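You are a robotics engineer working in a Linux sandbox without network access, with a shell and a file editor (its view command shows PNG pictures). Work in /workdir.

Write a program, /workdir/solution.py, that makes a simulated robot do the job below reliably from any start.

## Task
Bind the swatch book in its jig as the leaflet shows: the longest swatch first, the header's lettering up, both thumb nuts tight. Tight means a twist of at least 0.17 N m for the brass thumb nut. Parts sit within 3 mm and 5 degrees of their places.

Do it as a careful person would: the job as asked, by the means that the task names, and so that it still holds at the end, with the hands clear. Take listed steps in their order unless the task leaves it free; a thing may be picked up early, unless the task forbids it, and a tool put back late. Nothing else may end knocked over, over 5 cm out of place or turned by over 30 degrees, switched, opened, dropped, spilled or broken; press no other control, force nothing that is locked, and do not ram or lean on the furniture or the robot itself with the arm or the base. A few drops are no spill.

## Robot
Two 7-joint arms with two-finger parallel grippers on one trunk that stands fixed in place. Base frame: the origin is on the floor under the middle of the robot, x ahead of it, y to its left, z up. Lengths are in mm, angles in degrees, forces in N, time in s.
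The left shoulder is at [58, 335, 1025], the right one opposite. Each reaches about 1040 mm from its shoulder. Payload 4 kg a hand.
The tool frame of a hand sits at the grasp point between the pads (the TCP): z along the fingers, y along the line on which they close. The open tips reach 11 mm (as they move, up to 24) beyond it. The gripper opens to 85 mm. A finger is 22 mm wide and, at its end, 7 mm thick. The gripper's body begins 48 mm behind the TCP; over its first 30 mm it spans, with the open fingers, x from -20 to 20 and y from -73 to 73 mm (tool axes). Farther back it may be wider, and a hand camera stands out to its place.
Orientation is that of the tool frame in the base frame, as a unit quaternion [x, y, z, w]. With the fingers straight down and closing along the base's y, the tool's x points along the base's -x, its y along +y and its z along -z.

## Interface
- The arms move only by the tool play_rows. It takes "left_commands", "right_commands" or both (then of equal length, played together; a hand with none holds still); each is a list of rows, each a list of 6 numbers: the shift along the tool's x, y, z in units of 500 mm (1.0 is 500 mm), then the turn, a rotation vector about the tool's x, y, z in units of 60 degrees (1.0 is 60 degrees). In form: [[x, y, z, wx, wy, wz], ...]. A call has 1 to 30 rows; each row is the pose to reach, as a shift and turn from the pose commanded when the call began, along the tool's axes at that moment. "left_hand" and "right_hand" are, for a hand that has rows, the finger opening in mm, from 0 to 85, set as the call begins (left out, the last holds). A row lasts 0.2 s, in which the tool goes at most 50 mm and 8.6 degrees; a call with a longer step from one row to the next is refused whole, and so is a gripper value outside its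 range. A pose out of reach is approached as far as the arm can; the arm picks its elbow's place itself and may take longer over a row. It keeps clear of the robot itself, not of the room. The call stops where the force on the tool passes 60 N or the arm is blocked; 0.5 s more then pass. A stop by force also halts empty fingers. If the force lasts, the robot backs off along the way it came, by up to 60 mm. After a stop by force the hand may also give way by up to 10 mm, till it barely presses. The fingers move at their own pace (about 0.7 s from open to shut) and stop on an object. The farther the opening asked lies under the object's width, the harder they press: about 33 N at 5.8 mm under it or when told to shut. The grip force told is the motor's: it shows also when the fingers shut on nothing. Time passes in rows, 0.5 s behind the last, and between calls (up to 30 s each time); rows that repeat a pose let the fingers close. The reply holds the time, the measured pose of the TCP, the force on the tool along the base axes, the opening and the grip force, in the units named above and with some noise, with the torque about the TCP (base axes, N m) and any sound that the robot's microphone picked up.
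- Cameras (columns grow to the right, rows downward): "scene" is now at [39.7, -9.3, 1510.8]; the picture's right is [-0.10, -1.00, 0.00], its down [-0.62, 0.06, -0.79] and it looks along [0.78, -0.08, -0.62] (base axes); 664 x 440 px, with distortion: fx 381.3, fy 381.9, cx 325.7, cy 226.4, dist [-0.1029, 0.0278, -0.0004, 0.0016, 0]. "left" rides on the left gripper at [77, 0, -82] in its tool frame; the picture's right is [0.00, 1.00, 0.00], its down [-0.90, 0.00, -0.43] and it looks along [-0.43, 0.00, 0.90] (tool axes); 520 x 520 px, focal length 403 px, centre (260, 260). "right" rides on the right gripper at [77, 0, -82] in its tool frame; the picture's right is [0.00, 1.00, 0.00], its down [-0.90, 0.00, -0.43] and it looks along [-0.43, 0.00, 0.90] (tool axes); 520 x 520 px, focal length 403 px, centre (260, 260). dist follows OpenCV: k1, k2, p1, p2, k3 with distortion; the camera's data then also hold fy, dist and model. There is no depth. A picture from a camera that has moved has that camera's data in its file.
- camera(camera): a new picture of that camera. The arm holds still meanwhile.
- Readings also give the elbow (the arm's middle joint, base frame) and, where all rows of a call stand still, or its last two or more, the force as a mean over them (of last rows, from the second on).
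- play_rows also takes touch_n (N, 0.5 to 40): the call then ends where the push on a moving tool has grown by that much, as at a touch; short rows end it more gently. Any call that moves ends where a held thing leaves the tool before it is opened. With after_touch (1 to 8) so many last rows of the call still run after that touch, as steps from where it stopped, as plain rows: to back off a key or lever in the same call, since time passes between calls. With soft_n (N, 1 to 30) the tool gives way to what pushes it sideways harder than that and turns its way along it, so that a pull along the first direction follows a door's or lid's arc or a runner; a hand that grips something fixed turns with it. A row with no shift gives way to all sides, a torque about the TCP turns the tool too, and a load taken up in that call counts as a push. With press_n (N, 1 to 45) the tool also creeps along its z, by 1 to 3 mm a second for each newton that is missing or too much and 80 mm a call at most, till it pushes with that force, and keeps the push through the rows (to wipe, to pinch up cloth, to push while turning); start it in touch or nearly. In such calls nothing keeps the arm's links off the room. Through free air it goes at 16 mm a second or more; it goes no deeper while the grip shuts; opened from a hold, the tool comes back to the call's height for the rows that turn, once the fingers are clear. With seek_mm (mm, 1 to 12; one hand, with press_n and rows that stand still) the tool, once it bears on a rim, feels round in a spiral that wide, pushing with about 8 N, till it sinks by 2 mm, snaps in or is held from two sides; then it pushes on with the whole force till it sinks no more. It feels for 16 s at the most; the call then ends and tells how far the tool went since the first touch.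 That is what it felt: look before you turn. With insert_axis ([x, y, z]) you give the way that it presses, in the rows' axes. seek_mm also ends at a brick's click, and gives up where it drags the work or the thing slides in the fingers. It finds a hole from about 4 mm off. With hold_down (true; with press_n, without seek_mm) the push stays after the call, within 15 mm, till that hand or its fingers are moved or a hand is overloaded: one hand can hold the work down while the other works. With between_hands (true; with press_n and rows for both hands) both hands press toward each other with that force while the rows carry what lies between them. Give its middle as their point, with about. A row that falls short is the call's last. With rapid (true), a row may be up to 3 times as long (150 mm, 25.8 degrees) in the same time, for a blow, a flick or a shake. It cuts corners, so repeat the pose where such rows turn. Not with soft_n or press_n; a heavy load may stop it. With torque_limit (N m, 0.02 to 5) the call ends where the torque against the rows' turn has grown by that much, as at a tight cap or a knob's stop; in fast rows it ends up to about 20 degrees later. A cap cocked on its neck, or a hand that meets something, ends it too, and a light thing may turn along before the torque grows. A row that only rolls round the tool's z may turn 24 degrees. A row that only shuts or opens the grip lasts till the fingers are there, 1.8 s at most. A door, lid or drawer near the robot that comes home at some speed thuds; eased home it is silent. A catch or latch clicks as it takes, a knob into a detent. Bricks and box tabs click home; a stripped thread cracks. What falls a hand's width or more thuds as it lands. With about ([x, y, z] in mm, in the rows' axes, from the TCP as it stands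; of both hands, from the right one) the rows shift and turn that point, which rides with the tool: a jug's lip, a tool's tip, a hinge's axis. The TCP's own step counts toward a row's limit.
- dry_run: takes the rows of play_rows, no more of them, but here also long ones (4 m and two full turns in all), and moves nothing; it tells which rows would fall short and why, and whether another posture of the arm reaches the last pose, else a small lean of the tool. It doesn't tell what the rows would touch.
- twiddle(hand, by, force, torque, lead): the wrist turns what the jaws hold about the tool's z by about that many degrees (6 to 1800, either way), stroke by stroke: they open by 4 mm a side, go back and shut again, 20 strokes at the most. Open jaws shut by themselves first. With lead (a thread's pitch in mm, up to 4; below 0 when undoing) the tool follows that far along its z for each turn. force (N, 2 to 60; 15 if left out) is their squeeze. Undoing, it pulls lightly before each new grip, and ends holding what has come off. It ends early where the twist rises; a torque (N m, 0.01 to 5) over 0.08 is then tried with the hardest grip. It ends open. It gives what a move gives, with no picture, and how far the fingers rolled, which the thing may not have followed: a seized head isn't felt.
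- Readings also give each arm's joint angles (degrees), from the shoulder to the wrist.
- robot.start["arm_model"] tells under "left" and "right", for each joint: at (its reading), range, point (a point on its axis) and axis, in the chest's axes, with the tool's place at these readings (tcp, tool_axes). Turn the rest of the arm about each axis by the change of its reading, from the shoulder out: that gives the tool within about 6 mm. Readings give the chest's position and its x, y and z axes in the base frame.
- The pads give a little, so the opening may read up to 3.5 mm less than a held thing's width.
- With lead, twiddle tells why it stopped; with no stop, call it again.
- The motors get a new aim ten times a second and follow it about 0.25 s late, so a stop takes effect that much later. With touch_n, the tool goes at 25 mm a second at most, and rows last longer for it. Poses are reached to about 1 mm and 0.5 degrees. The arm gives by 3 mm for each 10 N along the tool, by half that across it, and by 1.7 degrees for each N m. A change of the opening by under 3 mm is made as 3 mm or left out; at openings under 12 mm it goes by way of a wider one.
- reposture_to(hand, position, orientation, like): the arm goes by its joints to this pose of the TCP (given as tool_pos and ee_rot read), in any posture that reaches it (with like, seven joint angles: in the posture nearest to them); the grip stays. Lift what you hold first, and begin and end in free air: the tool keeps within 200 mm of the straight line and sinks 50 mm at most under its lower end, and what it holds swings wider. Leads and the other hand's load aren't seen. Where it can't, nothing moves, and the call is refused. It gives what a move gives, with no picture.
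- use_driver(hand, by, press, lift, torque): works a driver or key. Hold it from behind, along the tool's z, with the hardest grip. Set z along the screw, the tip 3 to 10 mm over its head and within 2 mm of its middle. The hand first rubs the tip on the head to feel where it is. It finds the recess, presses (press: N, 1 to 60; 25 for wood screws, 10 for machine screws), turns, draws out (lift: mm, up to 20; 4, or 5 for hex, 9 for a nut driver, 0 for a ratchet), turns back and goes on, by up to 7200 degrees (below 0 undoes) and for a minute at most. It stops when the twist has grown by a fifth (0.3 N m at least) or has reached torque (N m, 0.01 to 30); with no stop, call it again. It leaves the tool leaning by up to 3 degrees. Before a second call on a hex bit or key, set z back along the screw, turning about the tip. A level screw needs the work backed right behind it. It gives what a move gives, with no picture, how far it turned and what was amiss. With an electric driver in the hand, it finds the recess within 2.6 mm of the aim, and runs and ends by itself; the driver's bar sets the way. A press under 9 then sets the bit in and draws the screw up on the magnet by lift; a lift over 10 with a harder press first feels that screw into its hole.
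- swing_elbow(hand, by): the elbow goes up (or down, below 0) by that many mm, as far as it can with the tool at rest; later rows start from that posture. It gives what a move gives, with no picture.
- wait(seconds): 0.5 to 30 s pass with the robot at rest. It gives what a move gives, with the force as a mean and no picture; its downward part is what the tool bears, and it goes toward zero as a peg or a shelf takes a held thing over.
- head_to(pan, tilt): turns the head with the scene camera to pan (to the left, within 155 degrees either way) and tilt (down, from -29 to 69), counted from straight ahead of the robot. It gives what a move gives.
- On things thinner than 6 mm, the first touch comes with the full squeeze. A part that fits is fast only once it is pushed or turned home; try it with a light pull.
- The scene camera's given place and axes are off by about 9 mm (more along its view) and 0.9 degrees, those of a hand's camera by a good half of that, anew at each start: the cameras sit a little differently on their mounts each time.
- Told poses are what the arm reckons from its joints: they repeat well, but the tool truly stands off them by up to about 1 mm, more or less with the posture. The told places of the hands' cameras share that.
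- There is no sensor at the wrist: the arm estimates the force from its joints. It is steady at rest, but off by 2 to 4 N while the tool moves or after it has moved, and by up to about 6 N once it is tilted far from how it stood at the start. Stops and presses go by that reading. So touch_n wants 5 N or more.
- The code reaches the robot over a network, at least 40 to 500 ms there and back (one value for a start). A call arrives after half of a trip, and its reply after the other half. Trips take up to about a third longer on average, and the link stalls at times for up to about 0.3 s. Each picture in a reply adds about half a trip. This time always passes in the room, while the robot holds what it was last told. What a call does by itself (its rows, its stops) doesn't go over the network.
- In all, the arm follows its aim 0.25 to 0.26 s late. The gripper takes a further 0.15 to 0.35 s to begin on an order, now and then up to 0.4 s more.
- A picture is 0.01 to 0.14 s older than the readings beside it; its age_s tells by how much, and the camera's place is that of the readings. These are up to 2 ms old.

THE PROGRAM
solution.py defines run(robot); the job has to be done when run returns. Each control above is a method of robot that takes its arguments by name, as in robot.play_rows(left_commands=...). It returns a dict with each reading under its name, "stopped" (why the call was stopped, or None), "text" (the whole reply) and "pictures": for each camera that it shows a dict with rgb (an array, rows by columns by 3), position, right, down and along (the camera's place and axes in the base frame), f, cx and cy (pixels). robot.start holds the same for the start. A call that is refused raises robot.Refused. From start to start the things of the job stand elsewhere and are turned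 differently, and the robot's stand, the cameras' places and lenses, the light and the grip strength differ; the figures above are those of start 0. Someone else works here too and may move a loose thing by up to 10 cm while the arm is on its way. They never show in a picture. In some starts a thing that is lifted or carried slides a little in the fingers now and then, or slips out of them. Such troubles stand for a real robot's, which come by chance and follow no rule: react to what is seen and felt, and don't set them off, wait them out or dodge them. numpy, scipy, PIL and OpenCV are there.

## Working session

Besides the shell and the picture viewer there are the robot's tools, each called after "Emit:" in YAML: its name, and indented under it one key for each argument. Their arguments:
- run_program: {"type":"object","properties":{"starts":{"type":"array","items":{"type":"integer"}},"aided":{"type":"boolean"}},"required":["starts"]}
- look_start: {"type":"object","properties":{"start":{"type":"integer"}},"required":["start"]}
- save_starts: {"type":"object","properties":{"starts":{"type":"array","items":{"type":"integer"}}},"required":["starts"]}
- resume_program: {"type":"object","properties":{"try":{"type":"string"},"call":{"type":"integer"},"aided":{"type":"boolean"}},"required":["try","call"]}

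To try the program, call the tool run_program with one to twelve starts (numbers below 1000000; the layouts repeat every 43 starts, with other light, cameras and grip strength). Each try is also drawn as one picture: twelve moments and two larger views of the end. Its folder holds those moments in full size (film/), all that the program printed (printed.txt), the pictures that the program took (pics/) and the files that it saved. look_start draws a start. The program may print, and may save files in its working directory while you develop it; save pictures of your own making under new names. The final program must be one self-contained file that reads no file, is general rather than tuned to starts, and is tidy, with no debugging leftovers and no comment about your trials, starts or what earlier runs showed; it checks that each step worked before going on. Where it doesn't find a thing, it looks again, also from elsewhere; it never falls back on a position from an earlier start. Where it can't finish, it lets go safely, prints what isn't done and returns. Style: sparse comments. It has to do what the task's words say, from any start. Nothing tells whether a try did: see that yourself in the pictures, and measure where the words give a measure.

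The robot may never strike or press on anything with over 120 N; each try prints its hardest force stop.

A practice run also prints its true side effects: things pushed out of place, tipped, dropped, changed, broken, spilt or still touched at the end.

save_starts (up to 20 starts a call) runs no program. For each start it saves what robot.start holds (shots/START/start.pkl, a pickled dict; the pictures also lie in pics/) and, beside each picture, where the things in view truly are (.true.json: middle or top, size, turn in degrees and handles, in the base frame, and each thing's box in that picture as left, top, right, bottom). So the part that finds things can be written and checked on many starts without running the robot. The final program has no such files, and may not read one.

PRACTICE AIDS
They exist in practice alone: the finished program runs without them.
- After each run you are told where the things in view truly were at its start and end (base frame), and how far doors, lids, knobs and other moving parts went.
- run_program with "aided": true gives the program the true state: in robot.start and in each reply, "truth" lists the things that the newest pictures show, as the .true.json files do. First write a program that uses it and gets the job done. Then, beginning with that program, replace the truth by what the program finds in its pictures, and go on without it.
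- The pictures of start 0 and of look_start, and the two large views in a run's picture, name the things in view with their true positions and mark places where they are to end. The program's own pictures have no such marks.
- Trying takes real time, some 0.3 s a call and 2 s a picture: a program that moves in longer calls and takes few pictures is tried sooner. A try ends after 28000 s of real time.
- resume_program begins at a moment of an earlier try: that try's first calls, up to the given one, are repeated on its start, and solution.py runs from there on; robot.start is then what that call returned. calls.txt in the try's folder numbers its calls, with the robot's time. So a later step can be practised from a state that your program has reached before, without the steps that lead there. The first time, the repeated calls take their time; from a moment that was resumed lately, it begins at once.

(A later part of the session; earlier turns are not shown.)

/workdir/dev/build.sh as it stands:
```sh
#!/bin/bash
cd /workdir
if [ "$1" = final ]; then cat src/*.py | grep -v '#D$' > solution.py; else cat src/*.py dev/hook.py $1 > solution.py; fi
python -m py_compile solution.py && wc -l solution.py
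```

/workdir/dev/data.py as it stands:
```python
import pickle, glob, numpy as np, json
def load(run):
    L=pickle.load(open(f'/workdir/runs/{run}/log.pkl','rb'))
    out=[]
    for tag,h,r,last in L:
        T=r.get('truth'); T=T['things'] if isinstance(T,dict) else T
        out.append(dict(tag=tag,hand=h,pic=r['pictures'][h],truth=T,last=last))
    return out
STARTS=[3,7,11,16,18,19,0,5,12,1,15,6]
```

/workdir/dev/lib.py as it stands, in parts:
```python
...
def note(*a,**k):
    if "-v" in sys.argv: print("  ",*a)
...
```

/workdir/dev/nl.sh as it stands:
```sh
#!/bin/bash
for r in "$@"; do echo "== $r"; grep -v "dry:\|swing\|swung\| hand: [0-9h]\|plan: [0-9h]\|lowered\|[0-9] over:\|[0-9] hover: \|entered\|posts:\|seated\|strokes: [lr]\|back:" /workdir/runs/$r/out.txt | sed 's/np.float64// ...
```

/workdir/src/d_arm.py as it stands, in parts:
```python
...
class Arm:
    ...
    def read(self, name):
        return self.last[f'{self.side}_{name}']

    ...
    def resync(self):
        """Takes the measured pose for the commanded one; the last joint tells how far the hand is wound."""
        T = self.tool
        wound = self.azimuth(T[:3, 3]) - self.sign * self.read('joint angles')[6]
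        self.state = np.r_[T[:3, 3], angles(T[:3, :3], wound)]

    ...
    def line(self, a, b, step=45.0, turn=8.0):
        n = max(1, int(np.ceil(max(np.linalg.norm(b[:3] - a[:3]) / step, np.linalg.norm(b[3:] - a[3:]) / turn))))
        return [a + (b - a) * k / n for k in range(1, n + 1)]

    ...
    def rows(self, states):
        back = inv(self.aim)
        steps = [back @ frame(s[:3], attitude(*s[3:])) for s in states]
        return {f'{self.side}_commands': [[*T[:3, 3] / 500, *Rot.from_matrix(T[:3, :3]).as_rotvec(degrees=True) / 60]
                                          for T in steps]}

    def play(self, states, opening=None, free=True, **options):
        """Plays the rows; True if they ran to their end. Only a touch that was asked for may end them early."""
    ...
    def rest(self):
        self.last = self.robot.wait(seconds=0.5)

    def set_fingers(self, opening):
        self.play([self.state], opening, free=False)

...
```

```bash
cd /workdir && W=110 dev/nl.sh 016_start3 016_start45 | grep -v "tip:\|nut hand\|nut on post" | head -120
```

```text
== 016_start3
40 t63 survey {91: ([571.39, 69.58, 768.56, -0. , -0. , 89.95]), 155: ([681.28, 204.53, 765.63, 0. , 0. , -0.1
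88 t140 stop: right ['right hand out of reach, approached as far as the arm can: row 3 (row 3: joint 7 at its 
88 t140 TROUBLE: a pose was out of reach
119 t190 survey {91: ([571.76, 70. , 770.57, 0. , 0. , 90.12]), 155: ([681.3 , 204.98, 765.36, -0. , 0. , -0.0
131 t211 stop: right ['right hand out of reach, approached as far as the arm can: row 3 (row 3: joint 7 at its
131 t211 TROUBLE: a pose was out of reach
138 t228 stop: right ["stopped in row 30 (right hand): the force on the tool changed by as much as was asked; 
163 t265 survey {155: ([681.63, 204.82, 765.69, -0. , 0. , -0.06]), 91: ([571.61, 70.57, 768.74, -0. , -0. , -
299 t454 nut: (([617.11, -56.04, 762.93]), (3.9694896294506323)) 0.78 [v34]
302 t463 nut plan: left [611.2 -53.88 780.46 -20. 35. 0. ] [674.54 127.8 824.31 -18.2 35. 0. ] 38
305 t470 nut hover: [-0.65 0.14 -0.16] 0.82 [v35]
316 t485 post: [-0.18 -0.21 0.6 ] [680.34 125.62 803.38]
333 t503 nut over: [-0.18 0.18 2.1 ] [-18.06 35.39 -0.04]
335 t506 feel: 0 3.00
337 t508 nut down: 4.80 [0.3, 1.1, -0.1]
427 t731 twiddle: [679.6 126.3 821.6 -22.37 -0.29 0.29] ['time: 731.4', 'fingers rolled: 1.0', 'strokes: 2', '
439 t751 nut: (([487.85, -27.1 , 750.63]), (29.150376604126556)) 0.78 [v44]
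442 t759 nut plan: left [ 487.71 -27.1 767.07 -178.74 5. 0. ] [672.84 71.68 821.81 -22.84 34.15 -0. ] 38
445 t766 nut hover: [ 1.15 0.19 -0.14] 0.75 [v45]
450 t774 stop: left ['stopped in row 3 (left hand): the held thing left the tool; the commanded pose is now th
450 t774 TROUBLE: it slipped out of the fingers
475 t809 survey {} [([487.74, -72.07, 748.78])]
479 t816 nut: (([488.85, -70.27, 752.63]), (97.16557221386144)) 0.73 [v46]
482 t822 stand up: left [471.71 -79.49 767.19 28.29 60. -0. ] [428.89 -29.08 772.45 -44.21 -25. 0. ] 31
486 t830 nut hover: [0.08 0.22 0.4 ] 0.51 [v47]
494 t844 stop: left ['stopped in row 7 (left hand): the held thing left the tool; the commanded pose is now th
494 t844 TROUBLE: it slipped out of the fingers
514 t872 survey {} [([426.57, -26.3 , 748.78])]
519 t880 nut: (([425.12, -24.11, 749.07]), (3.585890278371793)) 0.75 [v48]
520 t880 nut plan: right [420.3 -28.16 766.6 40. 35. 0. ] [674.8 65.22 824.91 32.74 35. 0. ] 38
522 t887 nut hover: [-0.15 -0.36 -0.47] 0.83 [v49]
533 t902 post: [0.18 0.19 0.6 ] [680.28 68.81 803.98]
551 t922 nut over: [-0.06 -0.1 2.5 ] [32.85 34.98 -0.07]
553 t925 feel: 0 2.50
555 t927 nut down: 4.70 [1.2, -0.3, 0.0]
636 t1118 twiddle: [680.3 69.8 821.4 -37.7 -0. 0. ] ['time: 1118.2', 'fingers rolled: 15.0', 'strokes: 1']
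657 t1172 twiddle: [679.5 69.7 822.4 -25.07 -0.25 0.06] ['time: 1171.7', 'fingers rolled: 1.0', 'strokes: 2', 
== 016_start45
39 t63 survey {155: ([679.62, 54.33, 765.47, -0. , 0. , -0.12]), 225: ([715.92, 144.43, 766.2 , -0. , 0. , -0.
197 t280 nut: (([535.9 , 20.25, 761.02]), (3.707760556803416)) 0.91 [v32]
198 t280 nut plan: left [531.08 24.3 778.54 -40. 35. 0. ] [673.99 -22.44 824.85 -29.86 35. 0. ] 38
200 t286 nut hover: [-0.69 0.08 -0.03] 0.92 [v33]
211 t301 post: [-0.06 0.7 0.3 ] [679.39 -24.88 803.62]
232 t324 nut over: [0.02 0.16 1.9 ] [-29.82 34.58 0.03]
234 t327 feel: 0 2.60
236 t329 nut down: 4.70 [0.2, 0.6, 3.4]
321 t538 twiddle: [679.5 -26.6 821.6 24.24 -0.09 0.14] ['time: 538.4', 'fingers rolled: 1.0', 'strokes: 2', 's
330 t552 nut: (([ 549.95, -153.73, 761.94]), (3.9995324515384905)) 0.81 [v42]
332 t559 nut plan: left [ 547.8 -147.82 779.47 -70. 35. -0. ] [674.49 -78.39 825.15 -33.61 35. 0. ] 38
335 t566 nut hover: [-0.71 1.41 -0.02] 0.90 [v43]
346 t581 post: [-0.64 -1.04 0.8 ] [679.09 -82.91 804.42]
370 t607 nut over: [0.56 0.36 1.7 ] [-33.68 34.81 -0.01]
372 t610 feel: 0 2.50
374 t612 nut down: 4.70 [0.5, -0.4, 0.1]
456 t807 twiddle: [679.1 -83. 822.2 6.54 -0.01 -0.11] ['time: 806.7', 'fingers rolled: 15.0', 'strokes: 1']
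477 t862 twiddle: [679.6 -82.8 822.2 -6.19 -0.23 -0.01] ['time: 861.9', 'fingers rolled: 15.0', 'strokes: 2']
498 t909 twiddle: [677.8 -82. 821.6 6.88 -0.12 -0.11] ['time: 908.9', 'fingers rolled: 15.0', 'strokes: 1']
519 t955 twiddle: [677.1 -83.8 822.8 6.42 -0.12 -0.11] ['time: 955.0', 'fingers rolled: 15.0', 'strokes: 1']
540 t1002 twiddle: [677.1 -82.9 821.7 6.65 -0.01 -0.11] ['time: 1001.8', 'fingers rolled: 15.0', 'strokes: 1']
561 t1048 twiddle: [677.1 -83.4 822.1 6.77 0.12 0.11] ['time: 1048.1', 'fingers rolled: 15.0', 'strokes: 1']
582 t1102 twiddle: [677.5 -83.9 822. 7. -0.11 0.01] ['time: 1102.2', 'fingers rolled: 15.0', 'strokes: 2']
584 t1105 TROUBLE: the nut did not come tight
606 t1153 twiddle: [679.1 -82.8 822.1 6.65 0.01 0.11] ['time: 1153.1', 'fingers rolled: 15.0', 'strokes: 1']
627 t1205 twiddle: [679.5 -83.2 822.2 18.3 0.04 0.23] ['time: 1205.2', 'fingers rolled: 1.0', 'strokes: 2', 's
```

```bash
cd /workdir && grep "twiddle\|nut on post\|strokes: [lr]" runs/016_start45/out.txt | sed 's/  */ /g' | cut -c1-260; grep "twiddle" runs/016_start3/out.txt runs/016_start18/out.txt | cut -c1-300; sed -n 1,22p runs/016_start3/out.txt | cut -c1-330 | sed 's/  */ /g'
```

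```text
239 t333 strokes: right 15 96.22 -43.78
245 t345 nut on post: [-1.27 0.71 46.7 ] 0.92 [v39]
292 t459 nut on post: [-1.28 2.2 42.83] 0.96 [v40]
321 t538 twiddle: [679.5 -26.6 821.6 24.24 -0.09 0.14] ['time: 538.4', 'fingers rolled: 1.0', 'strokes: 2', 'stopped: the twist at the wrist rose to the torque asked for']
325 t542 nut on post: [-2.06 0.18 40.85] 0.92 [v41]
377 t615 strokes: right 15 91.75 -48.25
384 t629 nut on post: [-0.42 0.87 46.35] 0.92 [v49]
431 t744 nut on post: [-0.79 1.43 42.76] 0.92 [v50]
456 t807 twiddle: [679.1 -83. 822.2 6.54 -0.01 -0.11] ['time: 806.7', 'fingers rolled: 15.0', 'strokes: 1']
460 t811 nut on post: [-0.86 0.86 40.59] 0.94 [v51]
477 t862 twiddle: [679.6 -82.8 822.2 -6.19 -0.23 -0.01] ['time: 861.9', 'fingers rolled: 15.0', 'strokes: 2']
481 t866 nut on post: [-0.48 -0.24 40.48] 0.92 [v52]
498 t909 twiddle: [677.8 -82. 821.6 6.88 -0.12 -0.11] ['time: 908.9', 'fingers rolled: 15.0', 'strokes: 1']
502 t913 nut on post: [ 0.55 0.37 40.55] 0.92 [v53]
519 t955 twiddle: [677.1 -83.8 822.8 6.42 -0.12 -0.11] ['time: 955.0', 'fingers rolled: 15.0', 'strokes: 1']
523 t959 nut on post: [-0.64 0.56 40.7 ] 0.95 [v54]
540 t1002 twiddle: [677.1 -82.9 821.7 6.65 -0.01 -0.11] ['time: 1001.8', 'fingers rolled: 15.0', 'strokes: 1']
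544 t1006 nut on post: [-0.15 1.25 40.53] 0.95 [v55]
561 t1048 twiddle: [677.1 -83.4 822.1 6.77 0.12 0.11] ['time: 1048.1', 'fingers rolled: 15.0', 'strokes: 1']
565 t1052 nut on post: [-0.76 1.05 40.67] 0.92 [v56]
582 t1102 twiddle: [677.5 -83.9 822. 7. -0.11 0.01] ['time: 1102.2', 'fingers rolled: 15.0', 'strokes: 2']
586 t1107 strokes: right 15 91.75 -48.25
589 t1109 nut on post: [-0.32 -0.08 40.74] 0.92 [v57]
606 t1153 twiddle: [679.1 -82.8 822.1 6.65 0.01 0.11] ['time: 1153.1', 'fingers rolled: 15.0', 'strokes: 1']
610 t1157 nut on post: [-0.29 0.13 40.51] 0.92 [v58]
627 t1205 twiddle: [679.5 -83.2 822.2 18.3 0.04 0.23] ['time: 1205.2', 'fingers rolled: 1.0', 'strokes: 2', 'stopped: the twist at the wrist rose to the torque asked for']
631 t1209 nut on post: [-0.57 -0.07 40.56] 0.92 [v59]
runs/016_start3/out.txt:427 t731 twiddle: [679.6  126.3  821.6  -22.37  -0.29   0.29] ['time: 731.4', 'fingers rolled: 1.0', 'strokes: 2', 'stopped: the twist at the wrist rose to the torque asked for']
runs/016_start3/out.txt:636 t1118 twiddle: [680.3  69.8 821.4 -37.7  -0.    0. ] ['time: 1118.2', 'fingers rolled: 15.0', 'strokes: 1']
runs/016_start3/out.txt:657 t1172 twiddle: [679.5   69.7  822.4  -25.07  -0.25   0.06] ['time: 1171.7', 'fingers rolled: 1.0', 'strokes: 2', 'stopped: the twist at the wrist rose to the torque asked for']
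runs/016_start18/out.txt:377 t657 twiddle: [679.9   75.7  820.7  -22.84  -0.22  -0.05] ['time: 657.3', 'fingers rolled: 0.0', 'strokes: 2', 'stopped: the twist at the wrist rose to the torque asked for']
runs/016_start18/out.txt:517 t951 twiddle: [680.8   18.6  821.5  -41.84   0.04  -0.11] ['time: 951.0', 'fingers rolled: 15.0', 'strokes: 1']
runs/016_start18/out.txt:538 t1008 twiddle: [680.4   18.8  821.   -37.45  -0.29   0.14] ['time: 1007.6', 'fingers rolled: 5.0', 'strokes: 2', 'stopped: the twist at the wrist rose to the torque asked for']
34 t53 back: 0.92 0.95
40 t63 posts: [-1.88 0.23 0.33 -0. 0. -0.42] 758.78 0.70 [v1]
40 t63 survey: [649.68 19.99 750.78 -0. 0. 90.03] [679.96 96.16 758.78 -0. 0. 89.57] {91: ([571.39, 69.58, 768.56, -0. , -0. , 89.95]), 155: ([681.28, 204.53, 765.63, 0. , 0. , -0.14]), 225: ([716.19, 294.65, 766. , 0. , 0. , -0.02]), 190: ([ 699.11, -165.05, 766.39, 0. , 0. , 0
42 t70 dry: every row is in reach
42 t70 plan: 225 mm swatch right [-66.1 0. 11.15] [ 0. 45. 0.]
45 t78 hover: 225 mm swatch [ 0.83 0.22 -0.12 0. -0. -0.01] 1.00 [v2]
52 t91 swing: right 83.97 193.35 [-16.7, 85.3, -85.2, 72.9, 54.0, 51.2, 45.1]
53 t96 swung: [410.1, -292.9, 1255.0] [6.9, 56.9, -11.3, 74.3, -48.0, 49.0, 109.7] [-0.31 0.26 0.42 -0.14 -0.09 0.03] head pan, tilt: [-2.4, 52.2]
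55 t97 hand: 225 mm swatch [ 0.48 0.09 -0.09 0.09 0.3 0.06] 0.99 1.00 [v3]
55 t97 posts: [ 0.51 -0.72 0. -0. -0. 0.57] 758.78 0.82 [v4]
58 t100 hand: 225 mm swatch [ 0.09 -0.01 -0.11 0.02 -0.04 0.02] 1.00 1.00 [v5]
67 t109 over: [-0.35 0.18 -0.44 -0.07 0.08 0.16] [1.4, -1.3, 2.7]
70 t112 hand: 225 mm swatch [-0.06 0.01 0.01 -0.05 -0.12 -0.02] 0.99 0.98 [v6]
70 t112 entered: [[ 28.89 -0.01 35.44] [-28.11 -0.16 35.68]] [3.5, -2.0, 2.0]
71 t115 lowered: [ 0.63 0.19 0.28 0.13 -0.35 -0.1 ] [0.3, -2.7, -0.1]
76 t120 seated: 225 mm swatch [ 0.42 0.11 1.5 0. -0.29 0.15] 0.98 0.98 [v7]
77 t120 dry: every row is in reach
77 t120 plan: 190 mm swatch right [-64.09 0. 11.96] [ 0. 35. -0.]
80 t126 hover: 190 mm swatch [ 0.1 -0.35 -0.71 -0. 0. -0.1 ] 1.00 [v8]
86 t136 swing: right 48.56 90.07 [-17.5, 57.7, -59.9, 97.9, -105.0, -27.4, 152.5]
87 t138 swung: [371.8, -395.9, 1299.0] [-10.7, 49.9, -44.5, 98.4, -126.6, -15.9, 167.3] [-0.31 -0.9 -0.3 -0.02 0.13 -0.15] head pan, tilt: [-2.4, 52.2]
88 t140 stop: right ['right hand out of reach, approached as far as the arm can: row 3 (row 3: joint 7 at its end (1 is at the shoulder); short by 10.0 mm and 5.0 degrees)']
```

```bash
cd /workdir && ls runs/016_start45 | head -20; ls dev; cat dev/lib.py; sed -n 440,480p runs/016_start45/calls.txt | cut -c1-200
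```

```text
calls.txt
film
film.png
out.txt
pics
printed.txt
solution.py
v1.pkl
v10.pkl
v11.pkl
v12.pkl
v13.pkl
v14.pkl
v15.pkl
v16.pkl
v17.pkl
v18.pkl
v19.pkl
v2.pkl
v20.pkl
build.sh
data.py
e1.py
e2.py
e3.py
e4.py
e5.py
e6.py
eyes.pkl
hook.py
lib.py
mont.py
motion0.py
motion1.py
mounts.pkl
mounts2.pkl
nl.sh
reach.py
show.py
sub.py
surveys.py
t1.py
t10.py
t11.py
t12.py
t13.py
t14.py
t15.py
t16.py
t17.py
t18.py
t19.py
t2.py
t3.py
t4.py
t5.py
t6.py
t7.py
t8.py
t9.py
x_nut.py
x_nuts.py
import glob,sys
exec(compile(''.join(open(_f).read() for _f in sorted(glob.glob('/workdir/src/*.py'))),'src','exec'))
def note(*a,**k):
    if "-v" in sys.argv: print("  ",*a)
from data import load,STARTS
from PIL import Image
def draw(v,items,k=2,box=None):
    im=cv2.resize((255*(v.rgb/255)**.7).astype(np.uint8),None,fx=k,fy=k,interpolation=cv2.INTER_CUBIC)
    for T,edges,col in items:
        E=edges(apply(inv(T),v.cam[:3,3])) if callable(edges) else edges
        for u in v.project(apply(T,E[:,:3])):
            cv2.circle(im,tuple(int(round(a)) for a in ((u+.5)*k-.5)*16),12,col,-1,cv2.LINE_AA,4)
    if box is not None:
        c,h=box; c=np.clip(np.round(c).astype(int),h,520-h); im=im[(c[1]-h)*k:(c[1]+h)*k,(c[0]-h)*k:(c[0]+h)*k]
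    return im
def sheet(ims,cols,out='/tmp/m.png'):
    h=max(i.shape[0] for i in ims); w=max(i.shape[1] for i in ims)
    W=np.zeros((h*((len(ims)+cols-1)//cols),w*cols,3),np.uint8)
    for j,i in enumerate(ims): W[h*(j//cols):h*(j//cols)+i.shape[0],w*(j%cols):w*(j%cols)+i.shape[1]]=i
    Image.fromarray(W).save(out)
def toolpose(d):
    h=d['hand']; return frame(d['last'][h+'_tool_pos'],Rot.from_quat(d['last'][h+'_ee_rot']).as_matrix())
def ext(w): return 11 + np.sqrt(57.5**2 - (37-(85-w)/2)**2) - 44
def tr(d,name): return [t for t in d['truth'] if t['name'].startswith(name)]
np.set_printoptions(precision=2,suppress=True,linewidth=200)
import pickle,functools
@functools.cache
def seat(s,h):
    S=pickle.load(open(f'/workdir/shots/{s}/start.pkl','rb'))
    return inv(frame(S[h+'_tool_pos'],Rot.from_quat(S[h+'_ee_rot']).as_matrix()))@View(S['pictures'][h]).cam
def vec(M): return np.r_[M[:3,3],Rot.from_matrix(M[:3,:3]).as_rotvec(degrees=True)]
def shot(d,s,eyes):
    v=View(d['pic']); h=d['hand']; tool=toolpose(d); v.cam=tool@eyes[s,h]
    return v.without([apply(tool,H) for H in finger_hulls(d['last'][h+'_width'])])

class _A: pass
def loadv(run,k):
    d=pickle.load(open(f'/workdir/runs/{run}/v{k}.pkl','rb')); c=d['cam']
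    v=View(dict(rgb=d['rgb'],position=c[:3,3],right=c[:3,0],down=c[:3,1],along=c[:3,2],f=d['f'][0],cx=d['c'][0]+.5,cy=d['c'][1]+.5)); v.free=d['free']; v.d=d
    v.arm=_A(); v.arm.ground=d['ground']; v.arm.tool=d['tool']
    return v
440 765.6 s play_rows
441 766.9 s play_rows
442 770.3 s play_rows
443 771.6 s play_rows
444 775.9 s play_rows
445 777.1 s play_rows
446 780.5 s play_rows
447 781.8 s play_rows
448 786.1 s play_rows
449 787.4 s play_rows
450 790.8 s play_rows
451 792.1 s play_rows
452 796.3 s play_rows
453 797.6 s play_rows
454 800.1 s play_rows
455 801.2 s play_rows
456 806.7 s twiddle
457 808.0 s play_rows
458 809.5 s play_rows
459 810.6 s wait
460 810.8 s camera
461 813.5 s play_rows
462 815.1 s play_rows
463 816.0 s play_rows
464 817.3 s play_rows
465 821.6 s play_rows
466 822.8 s play_rows
467 826.4 s play_rows
468 828.2 s play_rows
469 832.7 s play_rows
470 833.9 s play_rows
471 837.4 s play_rows
472 838.6 s play_rows
473 842.9 s play_rows
474 844.1 s play_rows
475 846.6 s play_rows
476 847.7 s play_rows
477 861.9 s twiddle
478 863.3 s play_rows
479 864.6 s play_rows
480 865.7 s wait
```

```bash
cd /workdir && cat > dev/t20.py <<'E'
import pickle,sys
run=sys.argv[1]
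for k in range(int(sys.argv[2]),int(sys.argv[3])+1):
    d=pickle.load(open(f'/workdir/runs/{run}/v{k}.pkl','rb'))
    print(k,d['tag'],[(t['name'][:9],t.get('middle'),t.get('turn')) for t in d['truth'] if 'nut' in t['name'] or 'header' in t['name']])
print(d['truth'][0])
E
python dev/t20.py 016_start45 39 59 | cut -c1-260
```

```text
39 nut on post [('walnut he', None, None), ('brass thu', None, None), ('brass thu', None, None)]
40 nut on post [('walnut he', None, None), ('brass thu', None, None), ('brass thu', None, None)]
41 nut on post [('walnut he', None, None), ('brass thu', None, None), ('brass thu', None, None)]
42 nut [('walnut he', None, None), ('brass thu', None, None), ('brass thu', None, None)]
43 nut hover [('walnut he', None, None), ('brass thu', None, None), ('brass thu', None, None)]
44 nut hand [('walnut he', None, None), ('brass thu', None, None), ('brass thu', None, None)]
45 nut hand [('walnut he', None, None), ('brass thu', None, None), ('brass thu', None, None)]
46 tip [('walnut he', None, None), ('brass thu', None, None), ('brass thu', None, None)]
47 tip [('walnut he', None, None), ('brass thu', None, None), ('brass thu', None, None)]
48 nut hand [('walnut he', None, None), ('brass thu', None, None), ('brass thu', None, None)]
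49 nut on post [('walnut he', None, None), ('brass thu', None, None), ('brass thu', None, None)]
50 nut on post [('walnut he', None, None), ('brass thu', None, None), ('brass thu', None, None)]
51 nut on post [('walnut he', None, None), ('brass thu', None, None), ('brass thu', None, None)]
52 nut on post [('walnut he', None, None), ('brass thu', None, None), ('brass thu', None, None)]
53 nut on post [('walnut he', None, None), ('brass thu', None, None), ('brass thu', None, None)]
54 nut on post [('walnut he', None, None), ('brass thu', None, None), ('brass thu', None, None)]
55 nut on post [('walnut he', None, None), ('brass thu', None, None), ('brass thu', None, None)]
56 nut on post [('walnut he', None, None), ('brass thu', None, None), ('brass thu', None, None)]
57 nut on post [('walnut he', None, None), ('brass thu', None, None), ('brass thu', None, None)]
58 nut on post [('walnut he', None, None), ('brass thu', None, None), ('brass thu', None, None)]
59 nut on post [('walnut he', None, None), ('brass thu', None, None), ('brass thu', None, None)]
{'name': 'blue linen swatch', 'centre': [679.0, -122.0, 763.0], 'size': [225.0, 54.0, 6.0], 'yaw': -91.0, 'tilt': 0, 'foot_top_z': [760.0, 766.0]}
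```

```bash
cd /workdir && cat > dev/t20.py <<'E'
import pickle,sys
run=sys.argv[1]
for k in range(int(sys.argv[2]),int(sys.argv[3])+1):
    d=pickle.load(open(f'/workdir/runs/{run}/v{k}.pkl','rb'))
    if d['tag']=='nut on post': print(k,[(t['name'][:3],t.get('centre'),t.get('yaw')) for t in d['truth'] if 'nut' in t['name'] or 'header' in t['name']])
E
python dev/t20.py 016_start45 39 59 | cut -c1-260;  python dev/t20.py 016_start3 39 62 2>/dev/null| cut -c1-260; python dev/t20.py 016_start18 30 70 2>/dev/null| cut -c1-260; grep -n "nut on post\|twiddle" runs/016_start18/out.txt | cut -c1-100
```

```text
39 [('wal', [679.0, -54.0, 788.0], -90.0), ('bra', [550.0, -153.0, 759.0], 86.0), ('bra', [680.0, -26.0, 806.0], -25.0)]
40 [('wal', [678.0, -54.0, 788.0], -90.0), ('bra', [550.0, -153.0, 759.0], 87.0), ('bra', [678.0, -26.0, 802.0], 17.0)]
41 [('wal', [679.0, -55.0, 788.0], -90.0), ('bra', [550.0, -153.0, 759.0], 86.0), ('bra', [680.0, -26.0, 800.0], -29.0)]
49 [('wal', [679.0, -54.0, 788.0], -90.0), ('bra', [679.0, -83.0, 806.0], 123.0), ('bra', [680.0, -26.0, 800.0], -29.0)]
50 [('wal', [678.0, -55.0, 788.0], -90.0), ('bra', [679.0, -83.0, 802.0], 164.0), ('bra', [679.0, -26.0, 800.0], -29.0)]
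51 [('wal', [679.0, -54.0, 788.0], -90.0), ('bra', [679.0, -83.0, 800.0], 172.0), ('bra', [679.0, -26.0, 800.0], -29.0)]
52 [('wal', [680.0, -54.0, 788.0], -90.0), ('bra', [680.0, -83.0, 800.0], 112.0), ('bra', [681.0, -26.0, 800.0], -29.0)]
53 [('wal', [679.0, -53.0, 788.0], -90.0), ('bra', [680.0, -82.0, 800.0], 111.0), ('bra', [680.0, -25.0, 800.0], -29.0)]
54 [('wal', [679.0, -55.0, 788.0], -90.0), ('bra', [679.0, -83.0, 800.0], 109.0), ('bra', [680.0, -26.0, 800.0], -29.0)]
55 [('wal', [678.0, -54.0, 788.0], -90.0), ('bra', [679.0, -83.0, 800.0], 108.0), ('bra', [679.0, -26.0, 800.0], -29.0)]
56 [('wal', [678.0, -54.0, 788.0], -90.0), ('bra', [679.0, -83.0, 800.0], 106.0), ('bra', [679.0, -26.0, 800.0], -29.0)]
57 [('wal', [680.0, -54.0, 788.0], -91.0), ('bra', [680.0, -83.0, 800.0], 104.0), ('bra', [681.0, -26.0, 800.0], -29.0)]
58 [('wal', [680.0, -54.0, 788.0], -91.0), ('bra', [680.0, -83.0, 800.0], 103.0), ('bra', [681.0, -26.0, 800.0], -29.0)]
59 [('wal', [680.0, -54.0, 788.0], -91.0), ('bra', [680.0, -83.0, 800.0], 102.0), ('bra', [681.0, -26.0, 800.0], -29.0)]
41 [('wal', [680.0, 97.0, 788.0], -90.0), ('bra', [489.0, -27.0, 749.0], 168.0), ('bra', [680.0, 126.0, 806.0], 92.0)]
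42 [('wal', [679.0, 97.0, 788.0], -90.0), ('bra', [489.0, -27.0, 749.0], 168.0), ('bra', [680.0, 125.0, 802.0], 133.0)]
43 [('wal', [679.0, 98.0, 788.0], -90.0), ('bra', [489.0, -27.0, 749.0], 167.0), ('bra', [680.0, 126.0, 800.0], 84.0)]
55 [('wal', [679.0, 98.0, 788.0], -89.0), ('bra', [680.0, 69.0, 806.0], -61.0), ('bra', [680.0, 126.0, 800.0], 84.0)]
56 [('wal', [678.0, 98.0, 788.0], -90.0), ('bra', [679.0, 69.0, 802.0], -20.0), ('bra', [679.0, 126.0, 800.0], 83.0)]
57 [('wal', [680.0, 98.0, 788.0], -90.0), ('bra', [681.0, 69.0, 800.0], -15.0), ('bra', [681.0, 126.0, 800.0], 83.0)]
58 [('wal', [680.0, 98.0, 788.0], -91.0), ('bra', [680.0, 69.0, 800.0], -77.0), ('bra', [681.0, 126.0, 800.0], 83.0)]
41 [('wal', [680.0, 47.0, 788.0], -90.0), ('bra', [680.0, 75.0, 806.0], -19.0), ('bra', [600.0, -385.0, 752.0], 179.0)]
42 [('wal', [679.0, 47.0, 788.0], -91.0), ('bra', [680.0, 74.0, 802.0], 22.0), ('bra', [600.0, -385.0, 752.0], 179.0)]
43 [('wal', [680.0, 48.0, 788.0], -90.0), ('bra', [680.0, 75.0, 800.0], -33.0), ('bra', [600.0, -385.0, 752.0], 179.0)]
53 [('wal', [680.0, 48.0, 788.0], -90.0), ('bra', [681.0, 75.0, 800.0], -33.0), ('bra', [681.0, 18.0, 806.0], 88.0)]
54 [('wal', [679.0, 48.0, 788.0], -91.0), ('bra', [680.0, 75.0, 800.0], -34.0), ('bra', [680.0, 18.0, 802.0], 130.0)]
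55 [('wal', [681.0, 47.0, 788.0], -90.0), ('bra', [681.0, 75.0, 800.0], -33.0), ('bra', [681.0, 18.0, 800.0], 135.0)]
56 [('wal', [680.0, 48.0, 788.0], -91.0), ('bra', [681.0, 75.0, 800.0], -34.0), ('bra', [681.0, 18.0, 800.0], 68.0)]
91:293 t438 nut on post: [ 0.48 -0.17 46.98] 0.91 [v41]
92:340 t554 nut on post: [-0.15  0.04 43.63] 0.90 [v42]
93:377 t657 twiddle: [679.9   75.7  820.7  -22.84  -0.22  -0.05] ['time: 657.3', 'fingers rolled: 0.
94:381 t661 nut on post: [ 0.72 -0.57 41.71] 0.94 [v43]
119:445 t769 nut on post: [ 0.3   0.29 46.57] 0.89 [v53]
120:492 t884 nut on post: [ 0.34  1.3  42.73] 0.82 [v54]
121:517 t951 twiddle: [680.8   18.6  821.5  -41.84   0.04  -0.11] ['time: 951.0', 'fingers rolled: 1
122:521 t955 nut on post: [-0.04 -0.69 41.62] 0.86 [v55]
123:538 t1008 twiddle: [680.4   18.8  821.   -37.45  -0.29   0.14] ['time: 1007.6', 'fingers rolled:
124:542 t1011 nut on post: [-0.23 -0.3  42.2 ] 0.91 [v56]
```

```bash
cd /workdir && cat dev/x_nuts.py; cat dev/x_nut.py | head -60; sed -n 470,500p runs/016_start45/calls.txt | cut -c1-200 | tr '\n' ';'
```

```text
def _run(robot):
    """from a moment when the header is on"""
    st=dict(robot.start); st['pictures']={s:robot.camera(camera=s)['pictures'][s] for s in ('left','right')}; robot.start=st
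    job=Job(robot); job.stack=list(PLATES)
    global find_back
    find_back=lambda views,board: board@frame([77.5,-30,759.5-board[2,3]])
    job.inspect_book=lambda deep=0: None
    job.survey()
    job.risers=[b for p,(a,c,y) in zip(PLATES,((275,-67,-90),(-185,-49.5,-90),(185,-32,-90),(-275,-14.5,-90),(50,80,0))) for b in p.risers(job.board@level([a,c,8+p.thick],y))]
    for i in range(2):
        t=job.manage(functools.partial(job.start_nut if QUICK else job.tighten,i) if not QUICK else (lambda: i in job.capped or job.start_nut(i)) and (lambda: None if i in job.capped else job.start_nut(i)))
        print(i,t)
    job.manage(lambda: [arm.travel(arm.park) for arm in job.arms] and None, 2)
QUICK=True
def _run(robot):
    st=dict(robot.start); st['pictures']={s:robot.camera(camera=s)['pictures'][s] for s in ('left','right')}; robot.start=st
    arm=Arm(robot,'right'); arm.held=25
    P=pickle.load(open('/workdir/runs/011_start16/v34.pkl','rb')); N=pickle.load(open('/workdir/runs/011_start16/v35.pkl','rb'))
    arm.eye=inv(N['tool'])@N['cam']; hold=inv(N['tool'])@N['items'][0][0]
    tip=apply(P['items'][0][0],P['items'][0][1][:12,:3]).mean(0); R=arm.aim[:3,:3]
    def at(z,d=(0,0),turn=0):
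        Q=level((0,0,0),turn)[:3,:3]@R
        return frame(tip+[d[0],d[1],z+9]-Q@hold[:3,3],Q)
    def sunk():
        arm.rest(); return round(float(tip[2]+9-(arm.tool@hold)[2,3]),1)
    for how in ('plain','twist','wiggle','seek'):
        out=[]
        for d in ((0,0),(.7,0),(-.7,0),(0,.7),(0,-.7),(1.2,0),(-1.2,0),(0,1.2),(0,-1.2)):
            d=np.array(d); arm.place_exactly(at(2.5,d)); s=[]
            if how=='seek':
                arm.move(at(0,d),1.0,free=False)
                r=robot.play_rows(right_commands=[[0]*6]*2,press_n=8,seek_mm=3,insert_axis=list(-R[2])); arm.last=r; arm.resync()
                s.append([l for l in r['text'].split('\n') if not l.startswith(('left','right','chest','head','time'))])
            else:
                arm.move(at(-3.5,d),1.0,free=False); s.append(sunk())
                if how=='twist': arm.play([arm.state_of(at(-3.5,d,t)) for t in (-5,-10,-15,-10,-5,0,5,10,5,0)],free=False); s.append(sunk())
                if how=='wiggle': arm.play([arm.state_of(at(-3.5,d+r*toward(a)[:2])) for r,a in zip([1.2]*12+[0],range(0,720,45))],free=False); s.append(sunk())
                arm.move(at(-6,d),1.0,free=False)
            s.append(sunk()); f=arm.read('contact_force')
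            arm.move(at(3,d),2.0)
            v=arm.picture(); T=fit([(v,nut_edges)],arm.tool@hold,[2,.2,2,.2,4,.01],(6,4,3,2,1.5))
            note(how,d,s,f,'hold',vec(inv(arm.tool@hold)@T)[[0,2,4]])
470 833.9 s play_rows;471 837.4 s play_rows;472 838.6 s play_rows;473 842.9 s play_rows;474 844.1 s play_rows;475 846.6 s play_rows;476 847.7 s play_rows;477 861.9 s twiddle;478 863.3 s play_rows;479 864.6 s play_rows;480 865.7 s wait;481 865.9 s camera;482 868.6 s play_rows;483 870.5 s play_rows;484 871.3 s play_rows;485 872.6 s play_rows;486 876.9 s play_rows;487 878.1 s play_rows;488 881.6 s play_rows;489 882.9 s play_rows;490 887.2 s play_rows;491 888.6 s play_rows;492 892.0 s play_rows;493 893.4 s play_rows;494 897.7 s play_rows;495 899.2 s play_rows;496 901.7 s play_rows;497 902.8 s play_rows;498 908.9 s twiddle;499 910.2 s play_rows;500 911.5 s play_rows;
```

```bash
cd /workdir && cat > dev/x_twist.py <<'E'
def _run(robot):
    st=dict(robot.start); st['pictures']={s:robot.camera(camera=s)['pictures'][s] for s in ('left','right')}; robot.start=st
    arm=Arm(robot,'right'); mid=arm.state.copy()
    def yaw():
        robot.camera(camera='right'); return [t['yaw'] for t in robot.truth if 'nut' in t['name']]
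    def mz():
        arm.rest(); return arm.read('moment')[2]
    def at(h): return mid+[0,0,0,h,0,0]
    def txt(): return [l for l in arm.last['text'].split('\n') if not l.startswith(('left','right','chest','head','time'))]
    note('start',mid,yaw())
    for rep,grip in enumerate((18.5,18.5,0)):
        arm.play(arm.line(arm.state,at(40)),38); m0=mz()
        arm.set_fingers(grip); out=[m0,mz()]
        for h in range(32,-41,-8):
            arm.play([at(h)],free=False); out.append(mz())
        f=arm.read('finger_force'); arm.set_fingers(38); out.append(mz())
        note('own',grip,f,np.array(out),yaw())
    for lim in (0.1,0.18,0.22):
        arm.play(arm.line(arm.state,at(20)),38); m0=mz(); arm.set_fingers(18.5)
        arm.last=robot.play_rows(**arm.rows([at(h) for h in range(18,-21,-2)]),torque_limit=lim); arm.resync(); t=txt(); m1=mz(); arm.set_fingers(38)
        note('limit',lim,m0,m1,mz(),arm.state[3]-mid[3],t,yaw())
    for force in (15,15,15,30,30,30,60,60,60):
        arm.play(arm.line(arm.state,at(0)),38)
        arm.last=robot.twiddle(hand='right',by=15,lead=1.0,torque=0.21,force=force); arm.resync()
        note('twiddle',force,txt(),yaw())
E
dev/build.sh dev/x_twist.py
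```

```text
1546 solution.py
```

Emit:
resume_program:
  try: "016_start45"
  call: 455
  aided: true

```text
start 45: the program ran to its end; ended at 998 s after 135 calls; force stops 0; side effects: none; picture: runs/017_start45/film.png
truly, at the start (base frame, mm): blue linen swatch middle [650.0, 145.0, 763.0], turned -180.0 degrees; cream linen swatch middle [650.0, -315.0, 763.0], turned -180.0 degrees; red linen swatch middle [650.0, 55.0, 763.0], turned -180.0 degrees; yellow linen swatch middle [650.0, -405.0, 763.0], turned -180.0 degrees; walnut header middle [570.0, -80.0, 764.0], turned -90.0 degrees; brass thumb nut middle [550.0, -153.0, 759.0], turned 86.0 degrees; brass thumb nut middle [536.0, 20.0, 759.0], turned -35.0 degrees; binding jig middle [650.0, -130.0, 750.0], turned -90.0 degrees; swatch book back middle [680.0, -130.0, 778.0], turned -90.0 degrees
truly, at the end (base frame, mm): blue linen swatch middle [680.0, -122.0, 763.0], turned -91.0 degrees; cream linen swatch middle [680.0, -105.0, 769.0], turned -90.0 degrees; red linen swatch middle [680.0, -87.0, 775.0], turned -91.0 degrees; yellow linen swatch middle [680.0, -70.0, 781.0], turned -91.0 degrees; walnut header middle [680.0, -55.0, 788.0], turned -91.0 degrees; brass thumb nut middle [680.0, -83.0, 800.0], turned 110.0 degrees; brass thumb nut middle [681.0, -26.0, 800.0], turned -29.0 degrees; swatch book back middle [680.0, -131.0, 778.0], turned -91.0 degrees; binding jig middle [650.0, -130.0, 750.0], turned -90.0 degrees; swatch book leaflet middle [964.0, -138.0, 873.0], turned -90.0 degrees; loose thread middle [517.0, 574.0, 741.0]; loose thread middle [515.0, 678.0, 741.0]; tape measure middle [913.0, 156.0, 773.0], turned -72.0 degrees; yellow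 air stapler magazine slide middle [314.0, 768.0, 762.0], slid to -0.0 (shut 0.0, open 110.0); blue-striped screwdriver middle [602.0, 876.0, 755.0], turned 25.0 degrees; yellow air stapler middle [333.0, 831.0, 762.0], turned -82.0 degrees
truly, parts that move: yellow air stapler magazine slide slides from 0 (shut) to 110 (open) mm: -0 at the start, -0 to -0 on the way, -0 at the end
```

```bash
cd /workdir && cut -c1-250 runs/017_start45/out.txt
```

```text
3 t0 start: [679.5  -83.5  822.2   21.56  -0.36  -0.05] [-90.0, -173.0, -29.0]
30 t830 own: 18.50 18.60 [-0.08 -0.04 -0.06  0.   -0.02 -0.15 -0.07 -0.18 -0.02 -0.09  0.01  0.1   0.04] [-90.0, 118.0, -29.0]
57 t861 own: 18.50 18.60 [-0.03 -0.01  0.13  0.    0.07  0.11  0.01  0.11 -0.01  0.07 -0.02  0.11 -0.22] [-91.0, 115.0, -29.0]
84 t891 own: 0 22.60 [-0.04 -0.11  0.25  0.14  0.1   0.12  0.02 -0.02  0.1  -0.03 -0.01  0.07 -0.12] [-91.0, 112.0, -29.0]
92 t906 limit: 0.10 0.04 0.10 0.01 -19.73 [] [-91.0, 111.0, -29.0]
100 t916 limit: 0.18 -0.15 -0.03 0.03 15.05 ['stopped in row 3 (right hand): the torque grew by the amount asked; the commanded pose is now the measured one'] [-91.0, 112.0, -29.0]
108 t926 limit: 0.22 -0.09 -0.05 0.01 14.33 ['stopped in row 4 (right hand): the torque grew by the amount asked; the commanded pose is now the measured one'] [-90.0, 112.0, -29.0]
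111 t933 twiddle: 15 ['fingers rolled: 15.0', 'strokes: 1'] [-91.0, 112.0, -29.0]
114 t940 twiddle: 15 ['fingers rolled: 15.0', 'strokes: 1'] [-91.0, 111.0, -29.0]
117 t948 twiddle: 15 ['fingers rolled: 15.0', 'strokes: 1'] [-91.0, 111.0, -29.0]
120 t955 twiddle: 30 ['fingers rolled: 15.0', 'strokes: 1'] [-91.0, 111.0, -29.0]
123 t963 twiddle: 30 ['fingers rolled: 15.0', 'strokes: 1'] [-91.0, 111.0, -29.0]
126 t976 twiddle: 30 ['fingers rolled: 15.0', 'strokes: 1'] [-91.0, 111.0, -29.0]
129 t984 twiddle: 60 ['fingers rolled: 15.0', 'strokes: 1'] [-91.0, 111.0, -29.0]
132 t990 twiddle: 60 ['fingers rolled: 15.0', 'strokes: 1'] [-91.0, 110.0, -29.0]
135 t998 twiddle: 60 ['fingers rolled: 15.0', 'strokes: 1'] [-91.0, 110.0, -29.0]
```

```bash
cd /workdir && cat > dev/x_twist.py <<'E'
def _run(robot):
    st=dict(robot.start); st['pictures']={s:robot.camera(camera=s)['pictures'][s] for s in ('left','right')}; robot.start=st
    arm=Arm(robot,'right'); mid=arm.state.copy()
    def yaw():
        robot.camera(camera='right'); return [t['yaw'] for t in robot.truth if 'nut' in t['name']][1]
    def mz(n,sec=0.5):
        o=[]
        for _ in range(n):
            arm.last=robot.wait(seconds=sec); o.append(arm.read('moment')[2])
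        return np.array(o)
    def st_(o): return f'{o.mean():.3f}+-{o.std()/np.sqrt(len(o)):.3f} (sd {o.std():.3f})'
    def at(h): return mid+[0,0,0,h,0,0]
    def series(h0,h1,step):
        o=[]
        for h in np.arange(h0-step,h1-.01,-step):
            arm.play([at(h)],free=False); o.append(arm.read('moment')[2])
        return np.array(o)
    note('start',mid,yaw())
    note('text',robot.wait(seconds=3)['text'])
    note('long waits',mz(8,3.0))
    arm.play(arm.line(arm.state,at(50)),38)
    note('open series',st_(series(50,-50,2.5)))
    for grip in (18.5,18.5,12,12,0):
        arm.play(arm.line(arm.state,at(50)),38); arm.set_fingers(grip)
        o=series(50,-50,2.5); f=arm.read('finger_force'),arm.read('width'); h=mz(20); arm.set_fingers(38); b=mz(20)
        note('own',grip,f,'moving',st_(o),o.reshape(4,-1).mean(1),'held',st_(h),'open',st_(b),yaw())
E
dev/build.sh dev/x_twist.py
```

```text
1547 solution.py
```

Emit:
resume_program:
  try: "016_start45"
  call: 455
  aided: true

```text
start 45: the program ran to its end; ended at 1315 s after 473 calls; force stops 0; side effects: none; picture: runs/018_start45/film.png
truly, at the start (base frame, mm): blue linen swatch middle [650.0, 145.0, 763.0], turned -180.0 degrees; cream linen swatch middle [650.0, -315.0, 763.0], turned -180.0 degrees; red linen swatch middle [650.0, 55.0, 763.0], turned -180.0 degrees; yellow linen swatch middle [650.0, -405.0, 763.0], turned -180.0 degrees; walnut header middle [570.0, -80.0, 764.0], turned -90.0 degrees; brass thumb nut middle [550.0, -153.0, 759.0], turned 86.0 degrees; brass thumb nut middle [536.0, 20.0, 759.0], turned -35.0 degrees; binding jig middle [650.0, -130.0, 750.0], turned -90.0 degrees; swatch book back middle [680.0, -130.0, 778.0], turned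 -90.0 degrees
truly, at the end (base frame, mm): blue linen swatch middle [680.0, -122.0, 763.0], turned -91.0 degrees; cream linen swatch middle [680.0, -105.0, 769.0], turned -90.0 degrees; red linen swatch middle [680.0, -87.0, 775.0], turned -91.0 degrees; yellow linen swatch middle [680.0, -70.0, 781.0], turned -91.0 degrees; walnut header middle [680.0, -55.0, 788.0], turned -91.0 degrees; brass thumb nut middle [680.0, -83.0, 800.0], turned 103.0 degrees; brass thumb nut middle [681.0, -26.0, 800.0], turned -29.0 degrees; swatch book back middle [680.0, -131.0, 778.0], turned -91.0 degrees; binding jig middle [650.0, -130.0, 750.0], turned -90.0 degrees; swatch book leaflet middle [964.0, -138.0, 873.0], turned -90.0 degrees; loose thread middle [517.0, 574.0, 741.0]; loose thread middle [515.0, 678.0, 741.0]; tape measure middle [913.0, 156.0, 773.0], turned -72.0 degrees; yellow air stapler magazine slide middle [314.0, 768.0, 762.0], slid to -0.0 (shut 0.0, open 110.0); blue-striped screwdriver middle [602.0, 876.0, 755.0], turned 25.0 degrees; yellow air stapler middle [333.0, 831.0, 762.0], turned -82.0 degrees
truly, parts that move: yellow air stapler magazine slide slides from 0 (shut) to 110 (open) mm: -0 at the start, -0 to -0 on the way, -0 at the end
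```

```bash
cd /workdir && cut -c1-900 runs/018_start45/out.txt
```

```text
3 t0 start: [679.5  -83.5  822.2   21.56  -0.36  -0.05] -173.00
4 t806 text: time: 805.6left_tool_pos: [500.3, 600.2, 1030.4]left_ee_rot: [0.966, 0.259, 0.0, 0.0]left_contact_force: [0.6, -0.3, 1.2]left_mean force: [0.47, -0.3, 1.17]left_moment: [-0.05, 0.19, 0.01]left_width: 38.0left_finger_force: 0.1left_joint angles: [-16.3, 30.5, 27.2, 70.8, -13.5, 81.8, 12.2]left_elbow: [265.1, 396.0, 1386.1]right_tool_pos: [679.4, -83.0, 822.3]right_ee_rot: [0.982, 0.187, -0.003, 0.001]right_contact_force: [1.3, 1.1, 1.2]right_mean force: [1.34, 1.18, 1.06]right_moment: [-0.16, 0.04, -0.15]right_width: 38.0right_finger_force: 0.0right_joint angles: [4.0, 75.7, -72.8, 44.9, 67.8, 88.7, -25.0]right_elbow: [466.0, -312.0, 1134.9]chest position: [-0.0, 0.1, 1024.7]chest axes: [[1.0, 0.0, 0.0], [0.0, 1.0, 0.0], [0.0, 0.0, 1.0]]head pan, tilt: [-7.4, 50.6]
12 t835 long waits: [-0.15 -0.12 -0.16 -0.15 -0.17 -0.17 -0.16 -0.14]
53 t872 open series: -0.035+-0.013 (sd 0.079)
137 t960 own: 18.50 (18.2, 24.5) moving 0.015+-0.013 (sd 0.084) [-0.05 -0.    0.04  0.08] held -0.069+-0.004 (sd 0.019) open -0.044+-0.002 (sd 0.011) 117.00
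221 t1049 own: 18.50 (17.6, 24.8) moving 0.102+-0.013 (sd 0.085) [0.08 0.12 0.08 0.13] held 0.011+-0.003 (sd 0.014) open -0.010+-0.002 (sd 0.009) 115.00
305 t1137 own: 12 (22.6, 24.8) moving 0.175+-0.015 (sd 0.098) [0.17 0.16 0.16 0.22] held 0.174+-0.007 (sd 0.030) open 0.160+-0.002 (sd 0.007) 110.00
389 t1225 own: 12 (22.6, 24.8) moving 0.209+-0.013 (sd 0.083) [0.21 0.2  0.2  0.23] held 0.105+-0.006 (sd 0.025) open 0.181+-0.002 (sd 0.009) 106.00
473 t1315 own: 0 (22.5, 24.8) moving 0.216+-0.014 (sd 0.090) [0.19 0.25 0.2  0.23] held 0.154+-0.006 (sd 0.027) open 0.075+-0.001 (sd 0.007) 103.00
```

```bash
cd /workdir && cat > dev/x_grip.py <<'E'
def _run(robot):
    r=robot.play_rows(left_commands=[[0]*6]*8,right_commands=[[0]*6]*8,left_hand=0,right_hand=0)
    print(r['left_finger_force'],r['right_finger_force'])
E
dev/build.sh dev/x_grip.py; cut -c1-100 runs/016_start3/calls.txt | head -3; ls runs/016_start3/pics | head -3; python - <<'E'
import json,glob
f=sorted(glob.glob('/workdir/runs/016_start3/pics/*.json'))[10]
print(f,open(f).read()[:600])
E
```

```text
1524 solution.py
1 3.6 s play_rows
2 7.1 s play_rows
3 10.8 s play_rows
000_left.json
000_left.png
000_right.json
/workdir/runs/016_start3/pics/030_right.json {"position": [643.1, -94.1, 1059.5], "right": [-0.0001, -1.0, 0.0012], "down": [-1.0, 0.0002, 0.0105], "along": [-0.0105, -0.0012, -1.0], "f": 403.3, "cx": 260.0, "cy": 260.0, "age_s": 0.02}
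```

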